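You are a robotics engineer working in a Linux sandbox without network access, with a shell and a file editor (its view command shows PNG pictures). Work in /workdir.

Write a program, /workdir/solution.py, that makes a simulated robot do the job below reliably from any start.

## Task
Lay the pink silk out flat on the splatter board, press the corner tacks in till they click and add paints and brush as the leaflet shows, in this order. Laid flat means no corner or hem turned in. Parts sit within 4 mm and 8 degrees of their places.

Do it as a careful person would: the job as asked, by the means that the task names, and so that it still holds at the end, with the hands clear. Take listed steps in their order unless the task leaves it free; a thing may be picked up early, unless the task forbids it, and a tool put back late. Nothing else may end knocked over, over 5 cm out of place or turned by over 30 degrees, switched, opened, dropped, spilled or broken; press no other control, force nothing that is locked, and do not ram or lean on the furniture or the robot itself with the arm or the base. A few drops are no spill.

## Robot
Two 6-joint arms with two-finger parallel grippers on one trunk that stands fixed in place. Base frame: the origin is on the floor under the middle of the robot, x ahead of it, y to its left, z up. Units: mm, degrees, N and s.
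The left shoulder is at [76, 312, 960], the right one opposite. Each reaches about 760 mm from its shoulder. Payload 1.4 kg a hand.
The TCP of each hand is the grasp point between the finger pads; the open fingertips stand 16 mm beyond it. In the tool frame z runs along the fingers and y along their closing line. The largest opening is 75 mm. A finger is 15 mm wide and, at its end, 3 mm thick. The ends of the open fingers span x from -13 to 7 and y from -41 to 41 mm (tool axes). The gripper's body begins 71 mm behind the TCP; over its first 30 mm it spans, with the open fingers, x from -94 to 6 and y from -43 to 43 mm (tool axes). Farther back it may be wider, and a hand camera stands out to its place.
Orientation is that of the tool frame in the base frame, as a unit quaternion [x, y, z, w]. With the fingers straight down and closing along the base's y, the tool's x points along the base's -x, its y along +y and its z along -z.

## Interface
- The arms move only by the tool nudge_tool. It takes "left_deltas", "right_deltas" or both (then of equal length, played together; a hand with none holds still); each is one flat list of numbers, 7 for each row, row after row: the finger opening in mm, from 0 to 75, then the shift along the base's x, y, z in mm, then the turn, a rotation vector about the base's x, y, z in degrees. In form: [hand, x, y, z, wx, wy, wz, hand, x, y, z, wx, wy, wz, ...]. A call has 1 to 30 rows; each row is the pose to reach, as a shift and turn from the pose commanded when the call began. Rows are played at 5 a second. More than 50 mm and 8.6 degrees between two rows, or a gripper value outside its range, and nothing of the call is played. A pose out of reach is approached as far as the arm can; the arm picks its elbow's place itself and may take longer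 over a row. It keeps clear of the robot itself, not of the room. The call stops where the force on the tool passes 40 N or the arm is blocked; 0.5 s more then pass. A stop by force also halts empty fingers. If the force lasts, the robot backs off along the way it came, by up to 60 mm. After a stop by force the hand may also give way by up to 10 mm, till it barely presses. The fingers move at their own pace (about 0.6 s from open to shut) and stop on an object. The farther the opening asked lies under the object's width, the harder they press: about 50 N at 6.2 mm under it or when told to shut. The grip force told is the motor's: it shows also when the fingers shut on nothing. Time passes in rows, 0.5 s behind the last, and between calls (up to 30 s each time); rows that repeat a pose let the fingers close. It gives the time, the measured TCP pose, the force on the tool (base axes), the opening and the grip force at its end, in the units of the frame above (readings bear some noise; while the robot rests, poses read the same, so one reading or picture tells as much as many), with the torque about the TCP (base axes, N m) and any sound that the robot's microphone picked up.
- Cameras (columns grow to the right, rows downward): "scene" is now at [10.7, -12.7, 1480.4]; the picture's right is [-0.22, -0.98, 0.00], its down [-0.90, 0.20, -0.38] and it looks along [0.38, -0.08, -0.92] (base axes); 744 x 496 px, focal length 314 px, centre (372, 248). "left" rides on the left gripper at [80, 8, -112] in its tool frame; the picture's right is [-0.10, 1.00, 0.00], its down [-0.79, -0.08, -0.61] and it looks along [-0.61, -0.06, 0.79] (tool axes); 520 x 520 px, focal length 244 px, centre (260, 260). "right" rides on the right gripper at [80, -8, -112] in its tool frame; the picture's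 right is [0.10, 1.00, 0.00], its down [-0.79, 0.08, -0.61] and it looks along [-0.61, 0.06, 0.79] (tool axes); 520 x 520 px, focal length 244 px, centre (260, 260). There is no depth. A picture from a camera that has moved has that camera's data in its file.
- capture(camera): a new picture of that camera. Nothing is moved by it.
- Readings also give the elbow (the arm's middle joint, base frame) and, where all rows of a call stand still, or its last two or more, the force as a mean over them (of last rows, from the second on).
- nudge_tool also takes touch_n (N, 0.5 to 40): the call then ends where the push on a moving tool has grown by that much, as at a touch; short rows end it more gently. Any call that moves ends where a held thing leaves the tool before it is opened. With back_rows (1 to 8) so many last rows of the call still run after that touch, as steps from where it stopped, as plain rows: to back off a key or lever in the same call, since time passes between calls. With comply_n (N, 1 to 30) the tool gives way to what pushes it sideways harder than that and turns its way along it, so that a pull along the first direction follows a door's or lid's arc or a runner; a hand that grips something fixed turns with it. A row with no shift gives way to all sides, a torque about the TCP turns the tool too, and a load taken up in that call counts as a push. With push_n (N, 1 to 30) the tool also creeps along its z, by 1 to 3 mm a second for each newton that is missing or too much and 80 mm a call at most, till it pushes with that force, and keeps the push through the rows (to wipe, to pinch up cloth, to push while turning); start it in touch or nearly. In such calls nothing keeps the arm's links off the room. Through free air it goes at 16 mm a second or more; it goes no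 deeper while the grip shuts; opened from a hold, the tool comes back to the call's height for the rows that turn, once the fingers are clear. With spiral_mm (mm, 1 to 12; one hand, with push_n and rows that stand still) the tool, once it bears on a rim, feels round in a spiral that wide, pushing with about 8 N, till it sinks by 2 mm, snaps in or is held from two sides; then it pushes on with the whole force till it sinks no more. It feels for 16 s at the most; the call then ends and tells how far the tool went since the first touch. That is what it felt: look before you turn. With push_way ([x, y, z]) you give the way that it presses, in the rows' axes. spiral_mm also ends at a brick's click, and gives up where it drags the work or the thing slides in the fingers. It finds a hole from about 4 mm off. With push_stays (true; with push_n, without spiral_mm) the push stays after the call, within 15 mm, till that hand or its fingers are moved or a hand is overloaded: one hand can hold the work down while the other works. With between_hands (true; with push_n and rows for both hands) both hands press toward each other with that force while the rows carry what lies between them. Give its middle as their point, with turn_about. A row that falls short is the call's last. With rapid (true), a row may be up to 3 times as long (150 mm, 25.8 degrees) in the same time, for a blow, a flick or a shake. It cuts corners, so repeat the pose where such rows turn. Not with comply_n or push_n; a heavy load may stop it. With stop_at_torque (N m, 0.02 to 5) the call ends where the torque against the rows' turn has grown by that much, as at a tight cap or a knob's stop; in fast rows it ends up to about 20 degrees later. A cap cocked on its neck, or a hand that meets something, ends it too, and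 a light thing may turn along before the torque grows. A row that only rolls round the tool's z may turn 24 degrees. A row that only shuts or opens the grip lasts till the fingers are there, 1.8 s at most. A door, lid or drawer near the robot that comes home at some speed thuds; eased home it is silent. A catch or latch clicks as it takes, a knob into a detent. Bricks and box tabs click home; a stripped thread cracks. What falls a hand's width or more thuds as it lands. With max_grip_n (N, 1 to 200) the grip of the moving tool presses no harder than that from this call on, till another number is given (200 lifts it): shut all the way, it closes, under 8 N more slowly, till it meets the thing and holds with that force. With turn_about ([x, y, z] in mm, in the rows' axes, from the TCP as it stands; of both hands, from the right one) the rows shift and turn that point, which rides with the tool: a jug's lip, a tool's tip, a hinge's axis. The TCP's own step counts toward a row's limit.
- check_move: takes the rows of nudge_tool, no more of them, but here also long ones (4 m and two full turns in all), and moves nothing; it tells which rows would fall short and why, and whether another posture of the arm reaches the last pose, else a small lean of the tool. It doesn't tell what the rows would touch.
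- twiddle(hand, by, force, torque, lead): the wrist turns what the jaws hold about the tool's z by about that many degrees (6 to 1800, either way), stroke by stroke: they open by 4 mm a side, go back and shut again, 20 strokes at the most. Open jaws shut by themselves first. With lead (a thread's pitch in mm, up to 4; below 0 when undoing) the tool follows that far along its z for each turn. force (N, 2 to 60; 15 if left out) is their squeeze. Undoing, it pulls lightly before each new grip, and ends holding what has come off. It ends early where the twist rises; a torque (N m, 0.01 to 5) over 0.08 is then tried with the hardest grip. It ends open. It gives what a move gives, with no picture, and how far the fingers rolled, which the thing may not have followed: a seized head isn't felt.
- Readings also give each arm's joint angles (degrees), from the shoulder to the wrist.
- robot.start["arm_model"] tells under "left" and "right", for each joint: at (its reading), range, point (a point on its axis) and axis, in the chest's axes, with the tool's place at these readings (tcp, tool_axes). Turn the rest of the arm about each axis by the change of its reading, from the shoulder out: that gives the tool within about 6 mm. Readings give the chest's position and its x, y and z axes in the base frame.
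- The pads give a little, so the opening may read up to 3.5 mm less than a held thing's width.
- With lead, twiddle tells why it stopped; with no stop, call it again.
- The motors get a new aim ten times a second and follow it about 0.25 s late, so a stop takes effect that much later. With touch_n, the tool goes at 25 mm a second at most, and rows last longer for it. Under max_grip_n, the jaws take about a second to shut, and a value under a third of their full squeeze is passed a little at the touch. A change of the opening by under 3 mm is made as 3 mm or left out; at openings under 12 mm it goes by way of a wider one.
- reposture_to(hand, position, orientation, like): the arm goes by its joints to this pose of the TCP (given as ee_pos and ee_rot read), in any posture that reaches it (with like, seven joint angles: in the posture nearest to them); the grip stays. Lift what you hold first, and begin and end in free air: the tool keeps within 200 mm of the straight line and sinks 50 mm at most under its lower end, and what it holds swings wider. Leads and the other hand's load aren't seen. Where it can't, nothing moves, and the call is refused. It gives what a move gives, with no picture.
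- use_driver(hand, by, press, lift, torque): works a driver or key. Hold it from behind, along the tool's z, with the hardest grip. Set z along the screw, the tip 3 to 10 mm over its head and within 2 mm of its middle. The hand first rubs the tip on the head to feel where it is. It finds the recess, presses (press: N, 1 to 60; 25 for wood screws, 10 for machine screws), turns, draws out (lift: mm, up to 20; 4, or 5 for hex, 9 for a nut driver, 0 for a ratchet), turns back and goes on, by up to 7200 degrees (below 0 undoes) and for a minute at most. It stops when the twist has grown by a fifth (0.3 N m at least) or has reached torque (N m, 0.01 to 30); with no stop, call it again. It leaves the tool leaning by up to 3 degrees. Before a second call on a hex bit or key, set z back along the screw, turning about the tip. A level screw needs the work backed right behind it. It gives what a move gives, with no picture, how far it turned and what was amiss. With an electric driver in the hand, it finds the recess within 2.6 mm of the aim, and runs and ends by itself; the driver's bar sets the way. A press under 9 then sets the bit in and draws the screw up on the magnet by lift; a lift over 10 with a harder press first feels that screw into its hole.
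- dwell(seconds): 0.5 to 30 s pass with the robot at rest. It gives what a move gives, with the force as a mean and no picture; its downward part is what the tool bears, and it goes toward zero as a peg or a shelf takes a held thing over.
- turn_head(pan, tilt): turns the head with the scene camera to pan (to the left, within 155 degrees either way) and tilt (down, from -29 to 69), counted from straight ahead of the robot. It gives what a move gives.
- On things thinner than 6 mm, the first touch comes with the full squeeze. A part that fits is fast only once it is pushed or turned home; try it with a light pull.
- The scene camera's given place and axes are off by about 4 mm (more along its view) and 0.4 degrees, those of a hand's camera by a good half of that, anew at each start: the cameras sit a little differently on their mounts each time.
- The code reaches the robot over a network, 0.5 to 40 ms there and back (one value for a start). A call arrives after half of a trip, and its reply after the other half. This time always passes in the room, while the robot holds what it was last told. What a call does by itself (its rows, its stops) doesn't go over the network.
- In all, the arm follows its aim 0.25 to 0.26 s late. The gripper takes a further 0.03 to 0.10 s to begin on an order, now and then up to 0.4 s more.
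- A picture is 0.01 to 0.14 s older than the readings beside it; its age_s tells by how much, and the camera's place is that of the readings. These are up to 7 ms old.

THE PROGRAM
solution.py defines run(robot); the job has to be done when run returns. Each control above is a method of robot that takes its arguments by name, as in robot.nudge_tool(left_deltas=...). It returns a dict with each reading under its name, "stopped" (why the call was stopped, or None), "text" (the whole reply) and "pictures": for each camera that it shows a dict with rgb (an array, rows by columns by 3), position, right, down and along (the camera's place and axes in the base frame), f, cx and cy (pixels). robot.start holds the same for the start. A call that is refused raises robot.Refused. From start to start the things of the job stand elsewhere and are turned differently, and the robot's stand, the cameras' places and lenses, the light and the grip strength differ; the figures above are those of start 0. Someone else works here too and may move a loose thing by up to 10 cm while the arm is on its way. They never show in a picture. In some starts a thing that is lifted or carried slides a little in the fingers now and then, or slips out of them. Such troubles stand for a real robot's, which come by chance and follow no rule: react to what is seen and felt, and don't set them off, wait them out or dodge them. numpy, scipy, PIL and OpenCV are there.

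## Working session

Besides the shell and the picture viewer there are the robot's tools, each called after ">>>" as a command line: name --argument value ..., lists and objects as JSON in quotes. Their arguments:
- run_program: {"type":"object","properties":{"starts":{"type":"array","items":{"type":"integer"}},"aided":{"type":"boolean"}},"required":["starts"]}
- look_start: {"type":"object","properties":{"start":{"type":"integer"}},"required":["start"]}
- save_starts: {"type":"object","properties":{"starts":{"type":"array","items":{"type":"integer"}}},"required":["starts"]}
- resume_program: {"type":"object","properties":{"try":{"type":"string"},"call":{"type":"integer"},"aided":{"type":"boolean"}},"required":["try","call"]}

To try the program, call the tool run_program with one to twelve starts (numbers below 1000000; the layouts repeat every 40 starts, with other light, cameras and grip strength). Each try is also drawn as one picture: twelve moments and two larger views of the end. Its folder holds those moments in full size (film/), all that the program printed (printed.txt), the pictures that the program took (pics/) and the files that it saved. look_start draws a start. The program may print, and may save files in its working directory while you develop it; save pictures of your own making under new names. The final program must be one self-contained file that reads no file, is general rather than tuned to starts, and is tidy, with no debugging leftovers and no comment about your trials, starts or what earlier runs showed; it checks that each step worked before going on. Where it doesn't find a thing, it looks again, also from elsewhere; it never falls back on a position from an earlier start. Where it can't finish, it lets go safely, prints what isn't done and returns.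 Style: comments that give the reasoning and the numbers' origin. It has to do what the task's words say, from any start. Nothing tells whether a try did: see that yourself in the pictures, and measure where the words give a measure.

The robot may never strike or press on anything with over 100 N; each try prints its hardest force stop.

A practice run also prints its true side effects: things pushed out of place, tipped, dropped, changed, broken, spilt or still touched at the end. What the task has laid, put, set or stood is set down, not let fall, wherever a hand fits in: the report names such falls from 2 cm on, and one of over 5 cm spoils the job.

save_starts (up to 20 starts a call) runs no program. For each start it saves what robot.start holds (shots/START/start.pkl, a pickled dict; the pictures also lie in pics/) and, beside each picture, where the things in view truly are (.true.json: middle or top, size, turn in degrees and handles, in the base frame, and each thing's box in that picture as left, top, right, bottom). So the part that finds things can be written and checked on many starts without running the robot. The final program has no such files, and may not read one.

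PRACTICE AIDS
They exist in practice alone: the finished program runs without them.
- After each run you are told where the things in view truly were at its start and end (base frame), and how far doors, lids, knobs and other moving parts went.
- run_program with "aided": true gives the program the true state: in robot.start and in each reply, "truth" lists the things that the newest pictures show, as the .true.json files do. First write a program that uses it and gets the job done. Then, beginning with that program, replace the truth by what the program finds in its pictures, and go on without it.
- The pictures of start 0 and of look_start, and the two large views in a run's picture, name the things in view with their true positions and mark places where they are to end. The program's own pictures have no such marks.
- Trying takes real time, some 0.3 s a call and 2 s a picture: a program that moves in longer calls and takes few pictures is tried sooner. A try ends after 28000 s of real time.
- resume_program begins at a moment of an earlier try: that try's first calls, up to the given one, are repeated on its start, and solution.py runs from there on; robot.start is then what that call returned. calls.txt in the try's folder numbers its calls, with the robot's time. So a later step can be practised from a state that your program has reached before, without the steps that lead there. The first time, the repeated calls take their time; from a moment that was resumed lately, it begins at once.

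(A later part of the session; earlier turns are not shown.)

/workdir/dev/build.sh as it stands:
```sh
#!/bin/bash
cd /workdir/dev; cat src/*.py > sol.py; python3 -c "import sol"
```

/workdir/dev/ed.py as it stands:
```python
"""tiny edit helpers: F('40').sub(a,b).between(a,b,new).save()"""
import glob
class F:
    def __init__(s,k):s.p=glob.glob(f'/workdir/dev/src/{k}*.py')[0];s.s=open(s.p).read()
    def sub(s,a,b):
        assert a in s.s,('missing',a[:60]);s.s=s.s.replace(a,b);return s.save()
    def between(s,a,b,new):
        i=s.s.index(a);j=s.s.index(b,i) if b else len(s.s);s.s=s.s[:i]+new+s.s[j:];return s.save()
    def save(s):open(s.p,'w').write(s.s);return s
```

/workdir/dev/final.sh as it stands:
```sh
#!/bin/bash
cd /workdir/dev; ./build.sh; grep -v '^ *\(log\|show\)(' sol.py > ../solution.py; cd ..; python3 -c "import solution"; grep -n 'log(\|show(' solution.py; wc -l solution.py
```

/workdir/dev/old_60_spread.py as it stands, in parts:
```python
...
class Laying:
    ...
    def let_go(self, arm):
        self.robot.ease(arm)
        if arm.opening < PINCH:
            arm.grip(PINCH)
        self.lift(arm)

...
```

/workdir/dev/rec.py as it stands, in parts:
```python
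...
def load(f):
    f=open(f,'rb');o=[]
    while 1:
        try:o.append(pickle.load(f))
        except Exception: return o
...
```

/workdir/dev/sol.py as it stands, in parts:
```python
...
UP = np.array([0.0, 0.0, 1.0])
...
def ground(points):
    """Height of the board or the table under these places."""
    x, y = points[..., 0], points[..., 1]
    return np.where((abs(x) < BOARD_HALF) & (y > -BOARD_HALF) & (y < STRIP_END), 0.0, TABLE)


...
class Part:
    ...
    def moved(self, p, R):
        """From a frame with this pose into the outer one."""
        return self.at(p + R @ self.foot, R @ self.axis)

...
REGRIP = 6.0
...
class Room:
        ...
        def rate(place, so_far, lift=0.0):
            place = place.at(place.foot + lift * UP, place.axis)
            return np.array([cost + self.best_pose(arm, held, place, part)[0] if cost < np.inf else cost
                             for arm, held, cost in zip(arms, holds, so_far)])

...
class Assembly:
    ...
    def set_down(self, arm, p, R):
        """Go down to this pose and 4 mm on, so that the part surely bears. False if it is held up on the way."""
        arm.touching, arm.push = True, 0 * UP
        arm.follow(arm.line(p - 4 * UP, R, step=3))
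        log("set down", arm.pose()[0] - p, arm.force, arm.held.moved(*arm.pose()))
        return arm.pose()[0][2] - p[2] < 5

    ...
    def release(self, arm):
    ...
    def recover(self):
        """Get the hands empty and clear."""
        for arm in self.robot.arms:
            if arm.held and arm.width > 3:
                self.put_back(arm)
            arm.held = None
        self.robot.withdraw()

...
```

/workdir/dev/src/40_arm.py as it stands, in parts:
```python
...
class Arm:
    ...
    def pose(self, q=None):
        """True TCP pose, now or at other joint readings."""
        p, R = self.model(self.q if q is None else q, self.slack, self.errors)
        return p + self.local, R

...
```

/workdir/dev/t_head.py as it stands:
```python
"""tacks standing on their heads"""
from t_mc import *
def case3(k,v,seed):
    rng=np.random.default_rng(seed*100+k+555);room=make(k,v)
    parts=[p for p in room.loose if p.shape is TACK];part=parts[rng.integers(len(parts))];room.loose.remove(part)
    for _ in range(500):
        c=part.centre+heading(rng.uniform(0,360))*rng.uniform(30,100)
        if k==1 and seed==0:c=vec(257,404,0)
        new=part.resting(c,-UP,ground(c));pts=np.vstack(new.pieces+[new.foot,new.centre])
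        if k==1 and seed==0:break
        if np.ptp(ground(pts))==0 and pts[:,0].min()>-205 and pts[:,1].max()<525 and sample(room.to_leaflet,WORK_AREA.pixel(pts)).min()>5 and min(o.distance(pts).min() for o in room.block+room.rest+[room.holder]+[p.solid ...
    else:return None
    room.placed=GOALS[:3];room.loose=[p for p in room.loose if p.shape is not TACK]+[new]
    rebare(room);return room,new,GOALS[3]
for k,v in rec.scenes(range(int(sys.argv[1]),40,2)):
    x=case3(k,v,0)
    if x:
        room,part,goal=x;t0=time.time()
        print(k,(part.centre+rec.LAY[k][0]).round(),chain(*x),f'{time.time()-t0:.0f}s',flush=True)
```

```bash
cd /workdir/dev; cat src/30_parts.py
```

```text
# ---------------------------------------------------------- the small parts
# Tacks, pots and brush are all turned shapes. A part's place is that of its
# foot (the pin's point, the pot's bottom, the handle's end) with its axis.

class Shape:
    """Convex pieces, each a list of (radius, height) circles; `label` spans heights of another colour.

    The fingers always close across the axis. Each hold gives the height at which they do, that point's place in
    the tool frame, the width there, the angles that they may make with the axis, and how poor a hold it is.
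    """

    def __init__(self, pieces, length, holds, label=(0, 0)):
        circle = heading(np.arange(0, 360, 12))
        self.pieces = [np.vstack([r * circle + z * UP for r, z in piece]) for piece in pieces]
        self.points = np.vstack(self.pieces + [0 * UP])
        self.radius, self.length, self.holds, self.label = self.points[:, 0].max(), length, holds, label


ANY_LEAN = range(-135, 136, 5)
# A tack is held by its head, at angles that keep its disc off the fingers; by the disc only to set it up.
# The very ends of the fingers, or their corners, hold less well, but get at a part that lies low or hemmed in.
TACK = Shape([[(18.7, 13.3), (18.7, 14.9), (7, 18.5)], [(6.2, 17), (6.2, 35)], [(8.3, 35.3), (8.3, 39.2)]], 39,
             [(37, (0, 0, 6), 16.6, range(-70, 116, 5), 0), (37, (0, 0, 11.5), 16.6, range(-80, 121, 10), 12),
              (14, (0, 0, 9), 37.4, ANY_LEAN[::2], 15), (14, (0, 0, 12), 37.4, ANY_LEAN[::2], 25),
              (14, (-6, 0, 12.5), 37.4, range(-75, -45, 5), 30)])
TACK_TILTS = (35, 113)
# Taken by its very lid, a far pot lets the hand lean out farthest before the camera meets the table.
POT = Shape([[(17.5, 0.5), (18, 40)]], 40,
            [(29, (0, 0, 4), 36, ANY_LEAN, 0), (31, (0, 0, 11), 36, ANY_LEAN, 0.7),
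             (35, (0, 0, 11), 36, (58, 60, 62, 64), 3)], label=(5, 27))
# The brush is held between the notches of its rest, at angles that keep its ends off the palm.
BRUSH = Shape([[(5, 0), (6, 2), (6, 112), (4.7, 136)]], 162,
              [(height, (0, 0, 12), 12, [lean for lean in ANY_LEAN if abs(lean) > 40], 0) for height in (60, 75, 90)],
              label=(108, 140))


class Part:
    def __init__(self, shape, colour, foot, axis=UP):
        self.shape, self.colour, self.foot, self.axis = shape, colour, foot, axis
        self.quality = 0.0

    @property
    def name(self):
        return {TACK: "tack", POT: self.colour + " pot", BRUSH: "brush"}[self.shape]

    @property
    def centre(self):
        return self.foot + self.axis * self.shape.length / 2

    @property
    def stuck(self):
        return self.foot[2] < TABLE - 8

    @property
    def girth(self):
        """For a part in the tool frame: its width between the fingers."""
        return min(self.shape.holds, key=lambda hold: norm(self.foot + hold[0] * self.axis - hold[1]))[2]

    @property
    def pieces(self):
        return [self.foot + piece @ frame_about(self.axis).T for piece in self.shape.pieces]

    def at(self, foot, axis=UP):
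        return Part(self.shape, self.colour, foot, axis)

    def moved(self, p, R):
        """From a frame with this pose into the outer one."""
        return self.at(p + R @ self.foot, R @ self.axis)

    def seen_from(self, p, R):
        return self.at((self.foot - p) @ R, self.axis @ R)

    def resting(self, centre, axis, level):
        """With its middle over this place and its lowest point on this level."""
        foot = centre - axis * self.shape.length / 2
        return self.at(vec(*foot[:2], level - (self.shape.points @ frame_about(axis)[2]).min()), axis)

    def solid(self):
        return Solid(self.centre, (self.shape.radius, self.shape.radius, self.shape.length / 2),
                     frame_about(self.axis), turned=True)

    def contour(self, view):
        """Points along the silhouette about 2 pixels apart, and their outward normals in the picture."""
        pieces = [piece for piece in self.pieces if piece[:, 2].max() > TABLE] or self.pieces
        hulls, points, normals, owners = [], [], [], []
        for k, piece in enumerate(pieces):
            uv = np.clip(view.project(piece), -2e3, 2e3)
            order = cv2.convexHull(uv.astype(np.float32), returnPoints=False)[:, 0]
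            after = np.roll(order, -1)
            edge = uv[after] - uv[order]
            normal = unit(edge[:, ::-1] * (1, -1))
            hulls.append((normal, (normal * uv[order]).sum(1)))
            run = np.r_[0, np.cumsum(norm(edge))]
            count = int(np.clip(run[-1] / 2, 12, 150))
            share, i = np.modf(np.interp((np.arange(count) + 0.5) * run[-1] / count, run, np.arange(len(run))))
            i = np.minimum(i.astype(int), len(order) - 1)
            points.append(piece[order[i]] + share[:, None] * (piece[after[i]] - piece[order[i]]))
            normals.append(normal[i])
            owners += [k] * count
        points, normals = np.vstack(points), np.vstack(normals)
        uv, height = view.project(points), (points - self.foot) @ self.axis
        keep = ((height <= self.shape.label[0]) | (height >= self.shape.label[1])) & ~view.screened(points)
        for k, (normal, offset) in enumerate(hulls):
            keep &= (np.array(owners) == k) | ((uv @ normal.T - offset).max(1) > 0.5)
        return points[keep], normals[keep]

    def edges(self, view, reach):
        """Seek the silhouette within `reach` pixels: points, normals, offsets and how plain the edge is, 0 to 1."""
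        points, normal = self.contour(view)
        steps = np.arange(-reach - 2, reach + 2.01, 0.5)
        path = view.project(points)[:, None] + steps[:, None] * normal[:, None]
        if not len(path):
            return points, normal, steps[:0], steps[:0]
        own, colour, free = (sample(image, path) for image in (view.likeness(self.colour), view.smooth, view.free))
        # The colour test picks the edge; the steepest change of colour places it, as that needs no threshold.
        plain = np.maximum(own[:, :-8] - own[:, 8:], 0)
        # Any contrast has to do where the colour is lost: an upright handle is in shade before a wall as pale as
        # itself, and a lid that is seen flat mirrors the room.
        flat = abs(unit(view.p - points) @ self.axis) < 0.45
        lost = flat & ((points - self.foot) @ self.axis > 39) & (self.shape is POT)
        lost |= self.shape is BRUSH and self.axis[2] > 0.5
        plain = np.maximum(plain, 0.4 * ramp(norm(colour[:, :-8] - colour[:, 8:]), 5, 30) * lost[:, None])
        plain = plain * (np.minimum(free[:, :-8], free[:, 8:]) > 0.99)
        slope = norm(colour[:, 5:-3] - colour[:, 3:-5])
        steps, rows = steps[4:-4], np.arange(len(path))
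        k = np.clip((np.minimum(plain, 0.5) * slope * (1 - 0.4 * (steps / reach) ** 2)).argmax(1), 1, len(steps) - 2)
        a, b, c = (slope[rows, k + d] for d in (-1, 0, 1))
        offset = steps[k] + 0.5 * np.clip(0.5 * (a - c) / np.minimum(a - 2 * b + c, -1e-6), -1, 1)
        seen = free[:, len(steps) // 2:][:, :9].min(1) > 0.99
        return points[seen], normal[seen], offset[seen], plain[rows, k][seen]

    def fit(self, views, sure, tilt, reaches=(8, 5, 3, 2)):
        """The part fitted to its silhouettes. `sure` (mm) and `tilt` (degrees) tell how far off this guess may be.

        Blur swells or shrinks a silhouette by up to a pixel, so each view has that as a further unknown.
        The result's quality is the share of the silhouette that shows where it should.
        """
        part, change = self.at(self.foot, self.axis), np.zeros(6 + len(views))
        prior = np.diag(np.r_[np.broadcast_to(sure, 3), np.broadcast_to(tilt, 3), [0.5] * len(views)] ** -2.0)
        for reach in reaches:
            J, miss, plain = [], [], []
            for view, swell in zip(views, np.eye(len(views))):
                points, normal, offset, strength = part.edges(view, reach)
                nudged = view.project(points + 0.01 * np.eye(3)[:, None])
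                slope = ((nudged - view.project(points)) * normal).sum(-1).T * 100
                J.append(np.hstack([slope, np.radians(np.cross(points - part.centre, slope)),
                                    np.tile(swell, (len(points), 1))]))
                miss, plain = np.r_[miss, offset], np.r_[plain, strength]
            if len(miss) < 12:
                break
            J, step = np.vstack(J), 0 * change
            for _ in range(5):
                weight = ramp(plain, 0.15, 0.5) / (1 + ((miss - J @ step) * 4 / reach) ** 2)
                step = np.linalg.solve(J.T * weight @ J + prior, J.T @ (weight * miss) - prior @ change)
            change[:6] += step[:6]
            axis = turn(step[3:6]) @ part.axis
            part = self.at(part.centre + step[:3] - axis * self.shape.length / 2, axis)
            part.quality = np.mean((plain > 0.3) & (abs(miss - J @ step) < 1))
        return part

    def fit_at_rest(self, views, sure, reaches=(8, 5, 3, 2)):
        """The same for a part that rests on something: only a tack has much choice in its height and slant."""
        height, slant = (4, 8) if self.shape is TACK else (1.5, 0.5)
        return self.fit(views, (sure, sure, height), (slant, slant, 3 if self.shape is BRUSH else 20), reaches)

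    def fit_in_hand(self, views):
        """The best fit for a held part, which may have slid down or swung round in the fingers."""
        tries = [self.at(self.foot - drop * UP, self.axis).fit(views, 3, 3, (6, 4, 2)) for drop in (0, 7, 14, 21)]
        tries += [self.fit(views, 1.5, 2, (4, 3, 2)), self.fit(views, 8, 15, (14, 10, 6, 3, 2))]
        # The farther it is to have moved, the better that has to explain the pictures.
        return max(tries, key=lambda part: 80 * part.quality - norm(part.centre - self.centre)
                   - angle_between(part.axis, self.axis))

    def fit_anyhow(self, views):
        """The best fit from all the ways in which a tack or a pot can lie about here."""
        # A tack stands on its pin, leans on pin and disc, or lies on disc and head; a pot stands or lies.
        poses = [(UP, 0)] + [(sin(tilt) * heading(way) + cos(tilt) * UP, 0)
                             for tilt in (TACK_TILTS if self.shape is TACK else (90,)) for way in range(0, 360, 60)]
        # A tack may also stand on its head, or 5 mm higher in its block, or be stuck in the table up to its neck.
        poses += [(-UP, 0), (UP, -5), (UP, 22)] * (self.shape is TACK)
        tries = [self.resting(self.centre, axis, ground(self.centre) - sunk).fit_at_rest(views, 15, (8, 5, 2))
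                 for axis, sunk in poses]
        # Of equal fits, the plainer pose wins.
        best = max(tries, key=lambda part: part.quality + 0.1 * part.axis[2] - 0.2 * part.stuck)
        best = best.fit_at_rest(views, 5, (3, 2, 2))
        if self.shape is POT and best.quality < 0.75:
            # The label cuts a lying pot's colour into two bands, 14 mm from its middle; the guess may be on either.
            lying = [self.resting(self.centre + 14 * axis, axis, ground(self.centre)).fit_at_rest(views, 15, (10, 6, 2))
                     for axis in heading(np.arange(0, 360, 30))]
            lying = max(lying, key=lambda part: part.quality).fit_at_rest(views, 5, (3, 2, 2))
            best = max(best, lying, key=lambda part: part.quality + 0.1 * part.axis[2])
        if self.shape is POT and ground(best.centre) == 0 and best.quality < 0.7:
            # On the rim of a well it may be cocked at any slant.
            cocked = [self.resting(self.centre, unit(heading(way) + UP), -8).fit(views, 10, 20, (10, 8, 5, 3, 2))
                      for way in range(0, 360, 60)]
            best = max(cocked + [best], key=lambda part: part.quality + 0.15 * (part is best))
        return best

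    def seam(self, views):
        """How plainly the seam under a pot's lid shows, 31 mm up. Nothing else tells its two ends apart."""
        axes, contrast = frame_about(self.axis), 0.0
        for view in views:
            facing = heading(bearing((view.p - self.centre) @ axes) + np.arange(-60, 61, 5))
            wall = self.foot + (17.7 * facing + np.arange(29.5, 33.1, 0.5)[:, None, None] * UP) @ axes.T
            contrast += np.percentile(np.ptp(sample(view.smooth, view.project(wall)), axis=0).sum(1), 30)
        return contrast


class Chart:
    """A map of the table and the board as seen from above."""

    def __init__(self, xs, ys, step):
        self.origin, self.step = vec(xs[0], ys[0]), step
        xs, ys = np.arange(*xs, step), np.arange(*ys, step)
        self.points = grid(xs, ys, [0]).reshape(len(xs), len(ys), 3)
        self.points[..., 2] = ground(self.points)

    def place(self, pixel):
        xy = self.origin + self.step * np.asarray(pixel, float)[..., ::-1]
        return np.concatenate([xy, ground(xy)[..., None]], -1)

    def pixel(self, place):
        return ((place[..., :2] - self.origin) / self.step)[..., ::-1]

    def layers(self, views, material, height=0.0):
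        """For each view: how much each place at this height looks like the material, and whether it shows."""
        pixels = [view.project(self.points + height * UP) for view in views]
        return (np.array([sample(view.likeness(material), uv) for view, uv in zip(views, pixels)]),
                np.array([sample(view.free, uv) > 0.99 for view, uv in zip(views, pixels)]))

    def votes(self, views, material, height):
        """How well the views agree on the material. What is really at another height, they see at different places."""
        likeness, seen = self.layers(views, material, height)
        return ((likeness * seen).sum(0) / (seen.sum(0) + 0.3)).astype(np.float32)

    def depth(self, mask):
        """How many mm each place lies inside the mask."""
        return cv2.distanceTransform(np.pad(mask, 1).astype(np.uint8), cv2.DIST_L2, 5)[1:-1, 1:-1] * self.step


# Where parts are sought: the board, and the table from its near edge to beside the leaflet.
WORK_AREA = Chart((-228, 400), (-300, 620), 3.0)
# Good fits reach a quality of 0.7 to 1. Those to things that only look alike stay under the first of these,
# and a pot's fit to the empty ring of its colour under the second.
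PLAIN, CLEAR = 0.45, 0.6


def find_brush(views):
    """Scores and poses of white bars, as long as the handle, that lie on a darker ground."""
    guesses = []
    offsets = grid(np.arange(-27, 28), np.arange(-27, 28), [0]).reshape(55, 55, 3) * WORK_AREA.step
    for height in (6, 14):  # on the table, on its rest
        votes = WORK_AREA.votes(views, "white", height)
        for way in range(0, 180, 6):
            along, across, _ = np.moveaxis(offsets @ rot("z", way), 2, 0)
            bars = [(abs(along) < 60) & (abs(across - side) < 5) for side in (0, -15, 15)]
            middle, *flanks = (cv2.filter2D(votes, -1, np.float32(bar / bar.sum())) for bar in bars)
            _, peak, _, pixel = cv2.minMaxLoc(middle - np.maximum(*flanks))
            guesses.append((peak, WORK_AREA.place(pixel) + height * UP, heading(way)))
    found = []
    for peak, middle, way in sorted(guesses, key=lambda guess: -guess[0])[:3]:
        for axis in (way, -way):
            brush = Part(BRUSH, "white", middle - 60 * axis, axis).fit_at_rest(views, 12, (8, 8, 5, 3, 2))
            # The dark bristles tell which end is which.
            bristles = brush.foot + np.outer(np.arange(140, 151, 2), brush.axis)
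            light = [np.mean(sample(view.smooth, view.project(bristles)) / view.gain)
                     for view in views if view.sees(bristles).all()]
            if peak > 0.25 and light and np.median(light) < 125:
                found.append((peak + brush.quality - np.median(light) / 100, brush))
    return found


def find_parts(views, shape, colour):
    """All parts of this kind that show, the plainest first."""
    if shape is BRUSH:
        found = find_brush(views)
    else:
        heights = (15, 24) if shape is TACK else (22, 36)
        votes = sum(WORK_AREA.votes(views, colour, height) for height in heights) / 2
        # Less their surroundings, spots of a part's size stand out from wide patches.
        votes, found = blur(votes, 3) - blur(votes, 9), []
        for _ in range(7 if shape is TACK else 4):
            _, peak, _, pixel = cv2.minMaxLoc(votes)
            if peak < (0.13 if shape is TACK else 0.2):
                break
            cv2.circle(votes, pixel, 10, 0, -1)
            part = Part(shape, colour, WORK_AREA.place(pixel)).fit_anyhow(views)
            found.append((peak + part.quality, part))
    kept = []
    for _, part in sorted(found, key=lambda entry: -entry[0]):
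        new = all(norm(part.centre - other.centre) > 20 for other in kept)
        # Past the table's near edge, the robot's dark feet show on the floor.
        if new and part.quality > PLAIN and part.centre[0] > TABLE_EDGE:
            kept.append(part)
    return kept[:len(HOLES) if shape is TACK else 1]
```

```bash
cd /workdir/dev; (timeout 500 python3 t_head.py 0 > o/head0_before.txt 2>&1 &) ; sleep 8
python3 - <<'E'
from ed import F
F('50').sub('''                if first.min() < np.inf:
                    # Where the goal is still out of reach from there, a further stopover may lead on.
                    options.append((first + REGRIP + min(rate(stop, put).min(), 200), stop))
''','''                if first.min() < np.inf:
                    onward = rate(stop, put).min()
                    if onward > 200:
                        # The goal is still out of reach from there. The easier it is to take again, the likelier
                        # it is that a further stopover leads on.
                        onward = 200 + min(rate(stop, handy).min(), 200)
                    options.append((first + REGRIP + onward, stop))
''')
E
./build.sh; timeout 500 python3 t_head.py 0 > o/head0_after.txt 2>&1; paste -d'\n' o/head0_before.txt o/head0_after.txt; nproc; free -m
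```

```text
2
               total        used        free      shared  buff/cache   available
Mem:            3984         426        3430          13         379        3557
Swap:              0           0           0bash: o/head0_before.txt: Not a directory
bash: o/head0_after.txt: Not a directory
paste: o/head0_before.txt: Not a directory
```

```bash
cd /workdir/dev; ls -la o; mkdir -p /tmp/o; timeout 550 python3 t_head.py 0 > /tmp/o/h0.txt 2>&1 & cd /workdir/dev; sleep 1; timeout 550 python3 t_head.py 1 > /tmp/o/h1.txt 2>&1; wait; cat /tmp/o/h0.txt /tmp/o/h1.txt
```

```text
-rwxr-xr-x 1 agent agent 364 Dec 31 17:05 o
0 [422. 291. 760.] hard l-125D(131) l-65D(22) r0(3) 17s
2 [216. 471. 760.] hard l135D(229) l100(23) l45(5) 14s
4 [561. 318. 760.] hard l-125D(139) l-65D(25) l0(5) 18s
6 [471. 316. 760.] hard l-135D(232) l110(25) l45(5) 17s
8 [292. 227. 760.] hard r-135D(230) r100(21) r30(4) 32s
10 [448. 273. 760.] hard l-135D(232) l100(23) l35(5) 20s
12 [378. 278. 760.] hard r-125D(130) r-65D(22) r10(3) 22s
14 [533. 390. 760.] hard l-125D(133) l100(22) l45(4) 16s
16 [619. 357. 760.] hard l135D(230) l115(355) l50(7) 18s
18 [272. 238. 760.] hard r-135D(313) r100(21) r35(3) 25s
20 [538. 252. 760.] hard l-135D(134) l100(23) l55(4) 18s
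22 [269. 229. 760.] hard r-125D(230) r-75D(22) l0(3) 30s
24 [349. 323. 760.] hard r-125D(234) r-85D(22) l0(3) 26s
26 [428. 283. 760.] hard l-135D(232) l110(25) l55(7) 16s
28 [284. 481. 760.] hard l135D(230) l105D(36) l40(4) 14s
30 [303.  70. 760.] hard r-135D(230) r100(21) r45(4) 24s
32 [389. 218. 760.] hard r-135D(229) r100(22) r40(5) 25s
34 [531. 459. 760.] hard l135D(230) l115(324) l45(7) 14s
36 [625. 284. 760.] hard l-125D(230) r-75D(22) r10(3) 24s
38 [550. 192. 760.] hard l-135D(152) l100(24) l60(4) 15s
1 [707. 314. 760.] hard l-125D(231) l100(25) l45(5) 19s
3 [322. 264. 760.] hard r-125D(132) r-65D(21) l0(3) 25s
5 [539. 314. 760.] hard l-135D(230) r-65D(21) r10(3) 30s
7 [276. 269. 760.] hard r-135D(229) r100(22) r45(4) 27s
9 [221. 207. 760.] hard r-135D(232) r100(21) r25(3) 25s
11 [316.  49. 760.] hard r-125D(127) r-65D(22) r10(3) 24s
13 [314. 170. 760.] hard r-135D(230) r100(21) r35(3) 27s
15 [439. 307. 760.] hard l-135D(233) l105D(28) l40(5) 18s
17 [372. 392. 760.] hard l-135D(232) l100(25) l40(5) 22s
19 [389. 367. 760.] hard l-135D(232) l95D(25) l50(5) 16s
21 [548. 354. 760.] hard l-135D(234) l105D(207) l45(5) 15s
23 [443. 409. 760.] hard l-135D(132) l-65D(23) l0(3) 15s
25 [594. 305. 760.] hard l135D(231) l105D(199) l55(4) 10s
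27 [389. 199. 760.] hard r-135D(230) r100(21) r35(4) 29s
29 [310. 275. 760.] hard r-135D(230) r110(25) r-30(7) 26s
31 [449. 188. 760.] hard r-135D(231) r100(21) r30(4) 30s
33 [310. 355. 760.] hard l-135D(234) l-75D(27) l-15(6) 28s
35 [177. 119. 760.] FAIL 2s
37 [507. 281. 760.] hard l-135D(232) l-75D(27) l0(6) 22s
39 [550. 199. 760.] hard l-135D(231) l-80(27) l0(5) 20s
```

```bash
cd /workdir/dev; python3 - <<'E'
from ed import F
F('70').sub('''    def missing(self):
''','''    def let_go(self, arm):
        """The last resort for a part that can't be put back: lower it where the hand is till it bears, and open."""
        p, R = arm.pose()
        lowest = min(np.vstack(arm.held.moved(p, R).pieces), key=lambda point: point[2])
        self.set_down(arm, p - (lowest[2] - ground(lowest)) * UP, R)
        self.release(arm)

    def missing(self):
''').sub('''        self.recover()
        raise troubles[-1]
''','''        with suppress(Trouble):
            self.recover()
        for arm in self.robot.arms:
            if arm.held:
                self.let_go(arm)
        raise troubles[-1]
''')
E
./build.sh; cat stub_full.py; cp stub_full.py ../solution.py
```

```text
import sys,traceback; sys.path.insert(0,'/workdir/dev')
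import rec,sol
def run(robot):
    robot=rec.start(robot)
    try: sol.run(robot)
    except Exception: sol.log(traceback.format_exc()[-700:])
```

>>> run_program --starts '[647,487]' --aided true

```text
start 647: the program ran to its end; ended at 1733 s after 1003 calls; force stops 0; side effects: none; picture: runs/064_start647/film.png
truly, at the start (base frame, mm): pink silk middle [413.0, -491.0, 757.0], its own corners [[439.0, -429.0, 740.0], [452.0, -558.0, 740.0], [343.0, -590.0, 740.0], [347.0, -378.0, 742.0]], 43% lying open; splatter board top [450.0, -190.0, 760.0], turned -90.0 degrees; red paint pot middle [521.0, 207.0, 760.0], turned -79.0 degrees; blue paint pot middle [492.0, 114.0, 760.0], turned 16.0 degrees; black paint pot middle [270.0, 57.0, 760.0], turned -13.0 degrees; yellow paint pot middle [615.0, 84.0, 760.0], turned 11.0 degrees; white splatter brush middle [422.0, 306.0, 754.0], turned -101.0 degrees; silk tack middle [355.0, 233.0, 756.0], turned -30.0 degrees; silk tack middle [304.0, 296.0, 759.0], turned -80.0 degrees; silk tack middle [417.0, 93.0, 759.0], turned -153.0 degrees; silk tack middle [731.0, 152.0, 759.0], turned 58.0 degrees; brush rest middle [416.0, 307.0, 747.0], turned -101.0 degrees; tack block middle [340.0, 155.0, 749.0], turned -90.0 degrees
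truly, at the end (base frame, mm): pink silk middle [451.0, -190.0, 761.0], its own corners [[575.0, -66.0, 760.0], [574.0, -312.0, 760.0], [327.0, -314.0, 761.0], [328.0, -65.0, 761.0]], 100% lying open; splatter board top [450.0, -190.0, 760.0], turned -90.0 degrees; red paint pot middle [505.0, 8.0, 769.0], turned -60.0 degrees; blue paint pot middle [447.0, 9.0, 769.0], turned 45.0 degrees; black paint pot middle [389.0, 8.0, 769.0], turned 52.0 degrees; yellow paint pot middle [331.0, 9.0, 769.0], turned 11.0 degrees; white splatter brush middle [569.0, 8.0, 841.0], turned -124.0 degrees; silk tack middle [581.0, -95.0, 768.0], turned -144.0 degrees; silk tack middle [319.0, -95.0, 768.0], turned 176.0 degrees; silk tack middle [581.0, -285.0, 768.0], turned -132.0 degrees; silk tack middle [319.0, -285.0, 768.0], turned -13.0 degrees; brush rest middle [416.0, 307.0, 747.0], turned -101.0 degrees; tack block middle [340.0, 155.0, 749.0], turned -90.0 degrees

start 487: the program ran to its end; ended at 1346 s after 934 calls; force stops 0; side effects: none; picture: runs/064_start487/film.png
truly, at the start (base frame, mm): pink silk middle [413.0, -491.0, 757.0], its own corners [[439.0, -429.0, 740.0], [452.0, -559.0, 740.0], [343.0, -591.0, 740.0], [347.0, -378.0, 742.0]], 43% lying open; splatter board top [450.0, -190.0, 760.0], turned -90.0 degrees; red paint pot middle [521.0, 207.0, 760.0], turned -79.0 degrees; blue paint pot middle [492.0, 114.0, 760.0], turned 16.0 degrees; black paint pot middle [270.0, 56.0, 760.0], turned -13.0 degrees; yellow paint pot middle [615.0, 83.0, 760.0], turned 11.0 degrees; white splatter brush middle [422.0, 305.0, 754.0], turned -101.0 degrees; silk tack middle [355.0, 233.0, 756.0], turned -30.0 degrees; silk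 tack middle [304.0, 296.0, 759.0], turned -80.0 degrees; silk tack middle [417.0, 92.0, 759.0], turned -153.0 degrees; silk tack middle [731.0, 152.0, 759.0], turned 58.0 degrees; brush rest middle [416.0, 307.0, 747.0], turned -101.0 degrees; tack block middle [340.0, 155.0, 749.0], turned -90.0 degrees
truly, at the end (base frame, mm): pink silk middle [449.0, -190.0, 760.0], its own corners [[573.0, -68.0, 760.0], [570.0, -316.0, 760.0], [323.0, -311.0, 760.0], [327.0, -63.0, 760.0]], 100% lying open; splatter board top [450.0, -190.0, 760.0], turned -90.0 degrees; red paint pot middle [505.0, 8.0, 769.0], turned -60.0 degrees; blue paint pot middle [446.0, 8.0, 769.0], turned 46.0 degrees; black paint pot middle [389.0, 8.0, 769.0], turned 47.0 degrees; yellow paint pot middle [331.0, 8.0, 769.0], turned 12.0 degrees; white splatter brush middle [568.0, 8.0, 841.0], turned -125.0 degrees; silk tack middle [581.0, -95.0, 768.0], turned -144.0 degrees; silk tack middle [319.0, -95.0, 768.0], turned 175.0 degrees; silk tack middle [581.0, -285.0, 768.0], turned -142.0 degrees; silk tack middle [319.0, -285.0, 768.0], turned 17.0 degrees; brush rest middle [416.0, 307.0, 747.0], turned -101.0 degrees; tack block middle [340.0, 155.0, 749.0], turned -90.0 degrees
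```

```bash
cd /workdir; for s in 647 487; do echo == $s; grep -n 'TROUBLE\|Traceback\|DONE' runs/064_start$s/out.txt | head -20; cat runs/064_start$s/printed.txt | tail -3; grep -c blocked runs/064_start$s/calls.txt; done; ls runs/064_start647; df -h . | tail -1
```

```text
== 647
0
== 487
0
calls.txt
film
film.png
out.txt
pics
printed.txt
replies.pkl
snap506.pkl
solution.py
views.pkl
/dev/vda        252G   16G   67G  19% /
```

```bash
cd /workdir; for s in 647 487; do echo == $s; grep -n 'TROUBLE\|plan\|splatter\|Stopped' runs/064_start$s/out.txt | cut -c1-160| head -40; done; python3 - <<'E'
import pickle
for s in (647,487):
    f=open(f'/workdir/runs/064_start{s}/replies.pkl','rb');L=[]
    try:
        while True:L.append(pickle.load(f))
    except EOFError:pass
    if len(L)==1:L=L[0]
    print(s,len(L),type(L[0]))
    n=0
    for i,r in enumerate(L):
        rr=[x for x in (r if isinstance(r,(tuple,list)) else [r]) if isinstance(x,dict) and 'stopped' in x]
        if rr and rr[0]['stopped']:print(i,rr[0]['stopped'][:80]);n+=1
    print(n)
E
```

```text
== 647
40:[542 1150s] plan 3.36 right 15.0 [131. -95.   9.] [0. 0. 1.]
51:[595 1224s] plan 3.79 left 55.0 [-131.  -95.    9.] [0. 0. 1.]
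62:[646 1283s] plan 5.18 left 45.0 [131.  95.   9.] [0. 0. 1.]
73:[693 1338s] plan 2.7 left 10.0 [-131.   95.    9.] [0. 0. 1.]
84:[737 1389s] plan 3.71 left 25.0 [ 55.  198.    9.5] [0. 0. 1.]
93:[780 1437s] plan 3.63 left 15.0 [ -3.  198.    9.5] [0. 0. 1.]
102:[823 1484s] plan 4.27 left 10.0 [-61.  198.    9.5] [0. 0. 1.]
111:[863 1531s] plan 5.32 left 30.0 [-119.   198.     9.5] [0. 0. 1.]
120:[914 1587s] plan 8.81 left 85.0 [119.  198.   81.5] [0. 0. 1.]
138:The splatter board is set up.
== 487
57:[433 730s] plan 3.43 right 20.0 [131. -95.   9.] [0. 0. 1.]
75:[521 842s] plan 3.78 left 55.0 [-131.  -95.    9.] [0. 0. 1.]
86:[568 898s] plan 5.07 left 45.0 [131.  95.   9.] [0. 0. 1.]
97:[615 951s] plan 2.7 left 10.0 [-131.   95.    9.] [0. 0. 1.]
108:[664 1003s] plan 3.7 left 25.0 [ 55.  198.    9.5] [0. 0. 1.]
117:[708 1051s] plan 3.64 left 20.0 [ -3.  198.    9.5] [0. 0. 1.]
126:[747 1095s] plan 4.32 left 10.0 [-61.  198.    9.5] [0. 0. 1.]
135:[791 1144s] plan 5.41 left 30.0 [-119.   198.     9.5] [0. 0. 1.]
145:[843 1202s] plan 8.75 left 85.0 [119.  198.   81.5] [0. 0. 1.]
163:The splatter board is set up.
647 1004 <class 'tuple'>
0
487 935 <class 'tuple'>
451 stopped in row 3 (right hand): the arm was blocked; the commanded pose is now th
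1
```

View /workdir/runs/064_start647/film.png

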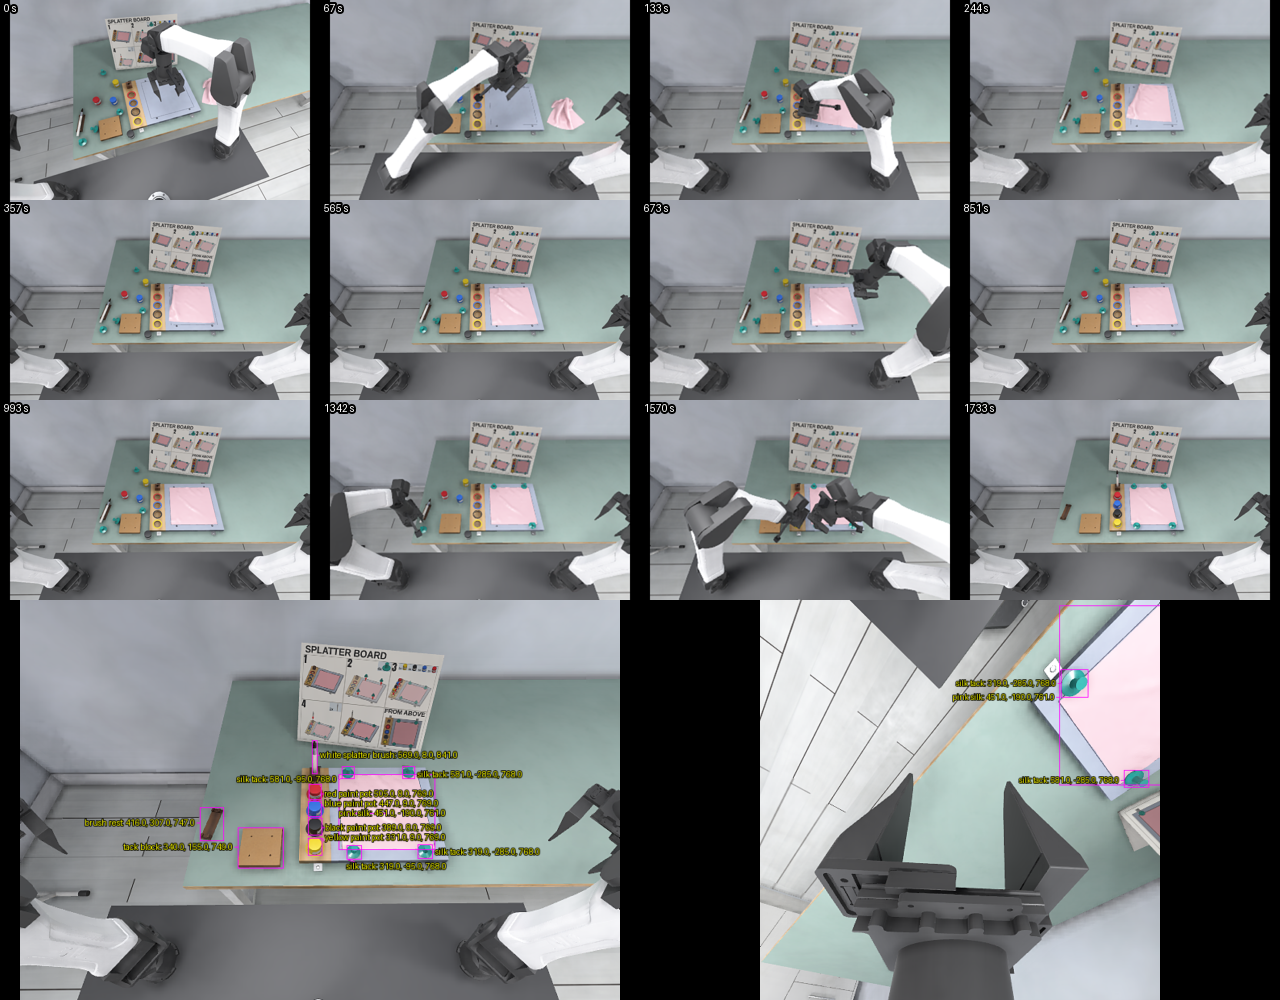

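```bash
cd /workdir; dev/final.sh; awk 'length>120' solution.py; grep -n 'import\|open(' solution.py; cp solution.py dev/solution_065.py; rm -rf dev/src_065; cp -r dev/src dev/src_065; python3 -m pyflakes solution.py 2>&1 | head
```

```text
2249 solution.py
6:from contextlib import suppress
7:from copy import copy
9:import cv2
10:import numpy as np
11:from scipy.spatial.distance import cdist
12:from scipy.spatial.transform import Rotation
python3.13: No module named pyflakes
```

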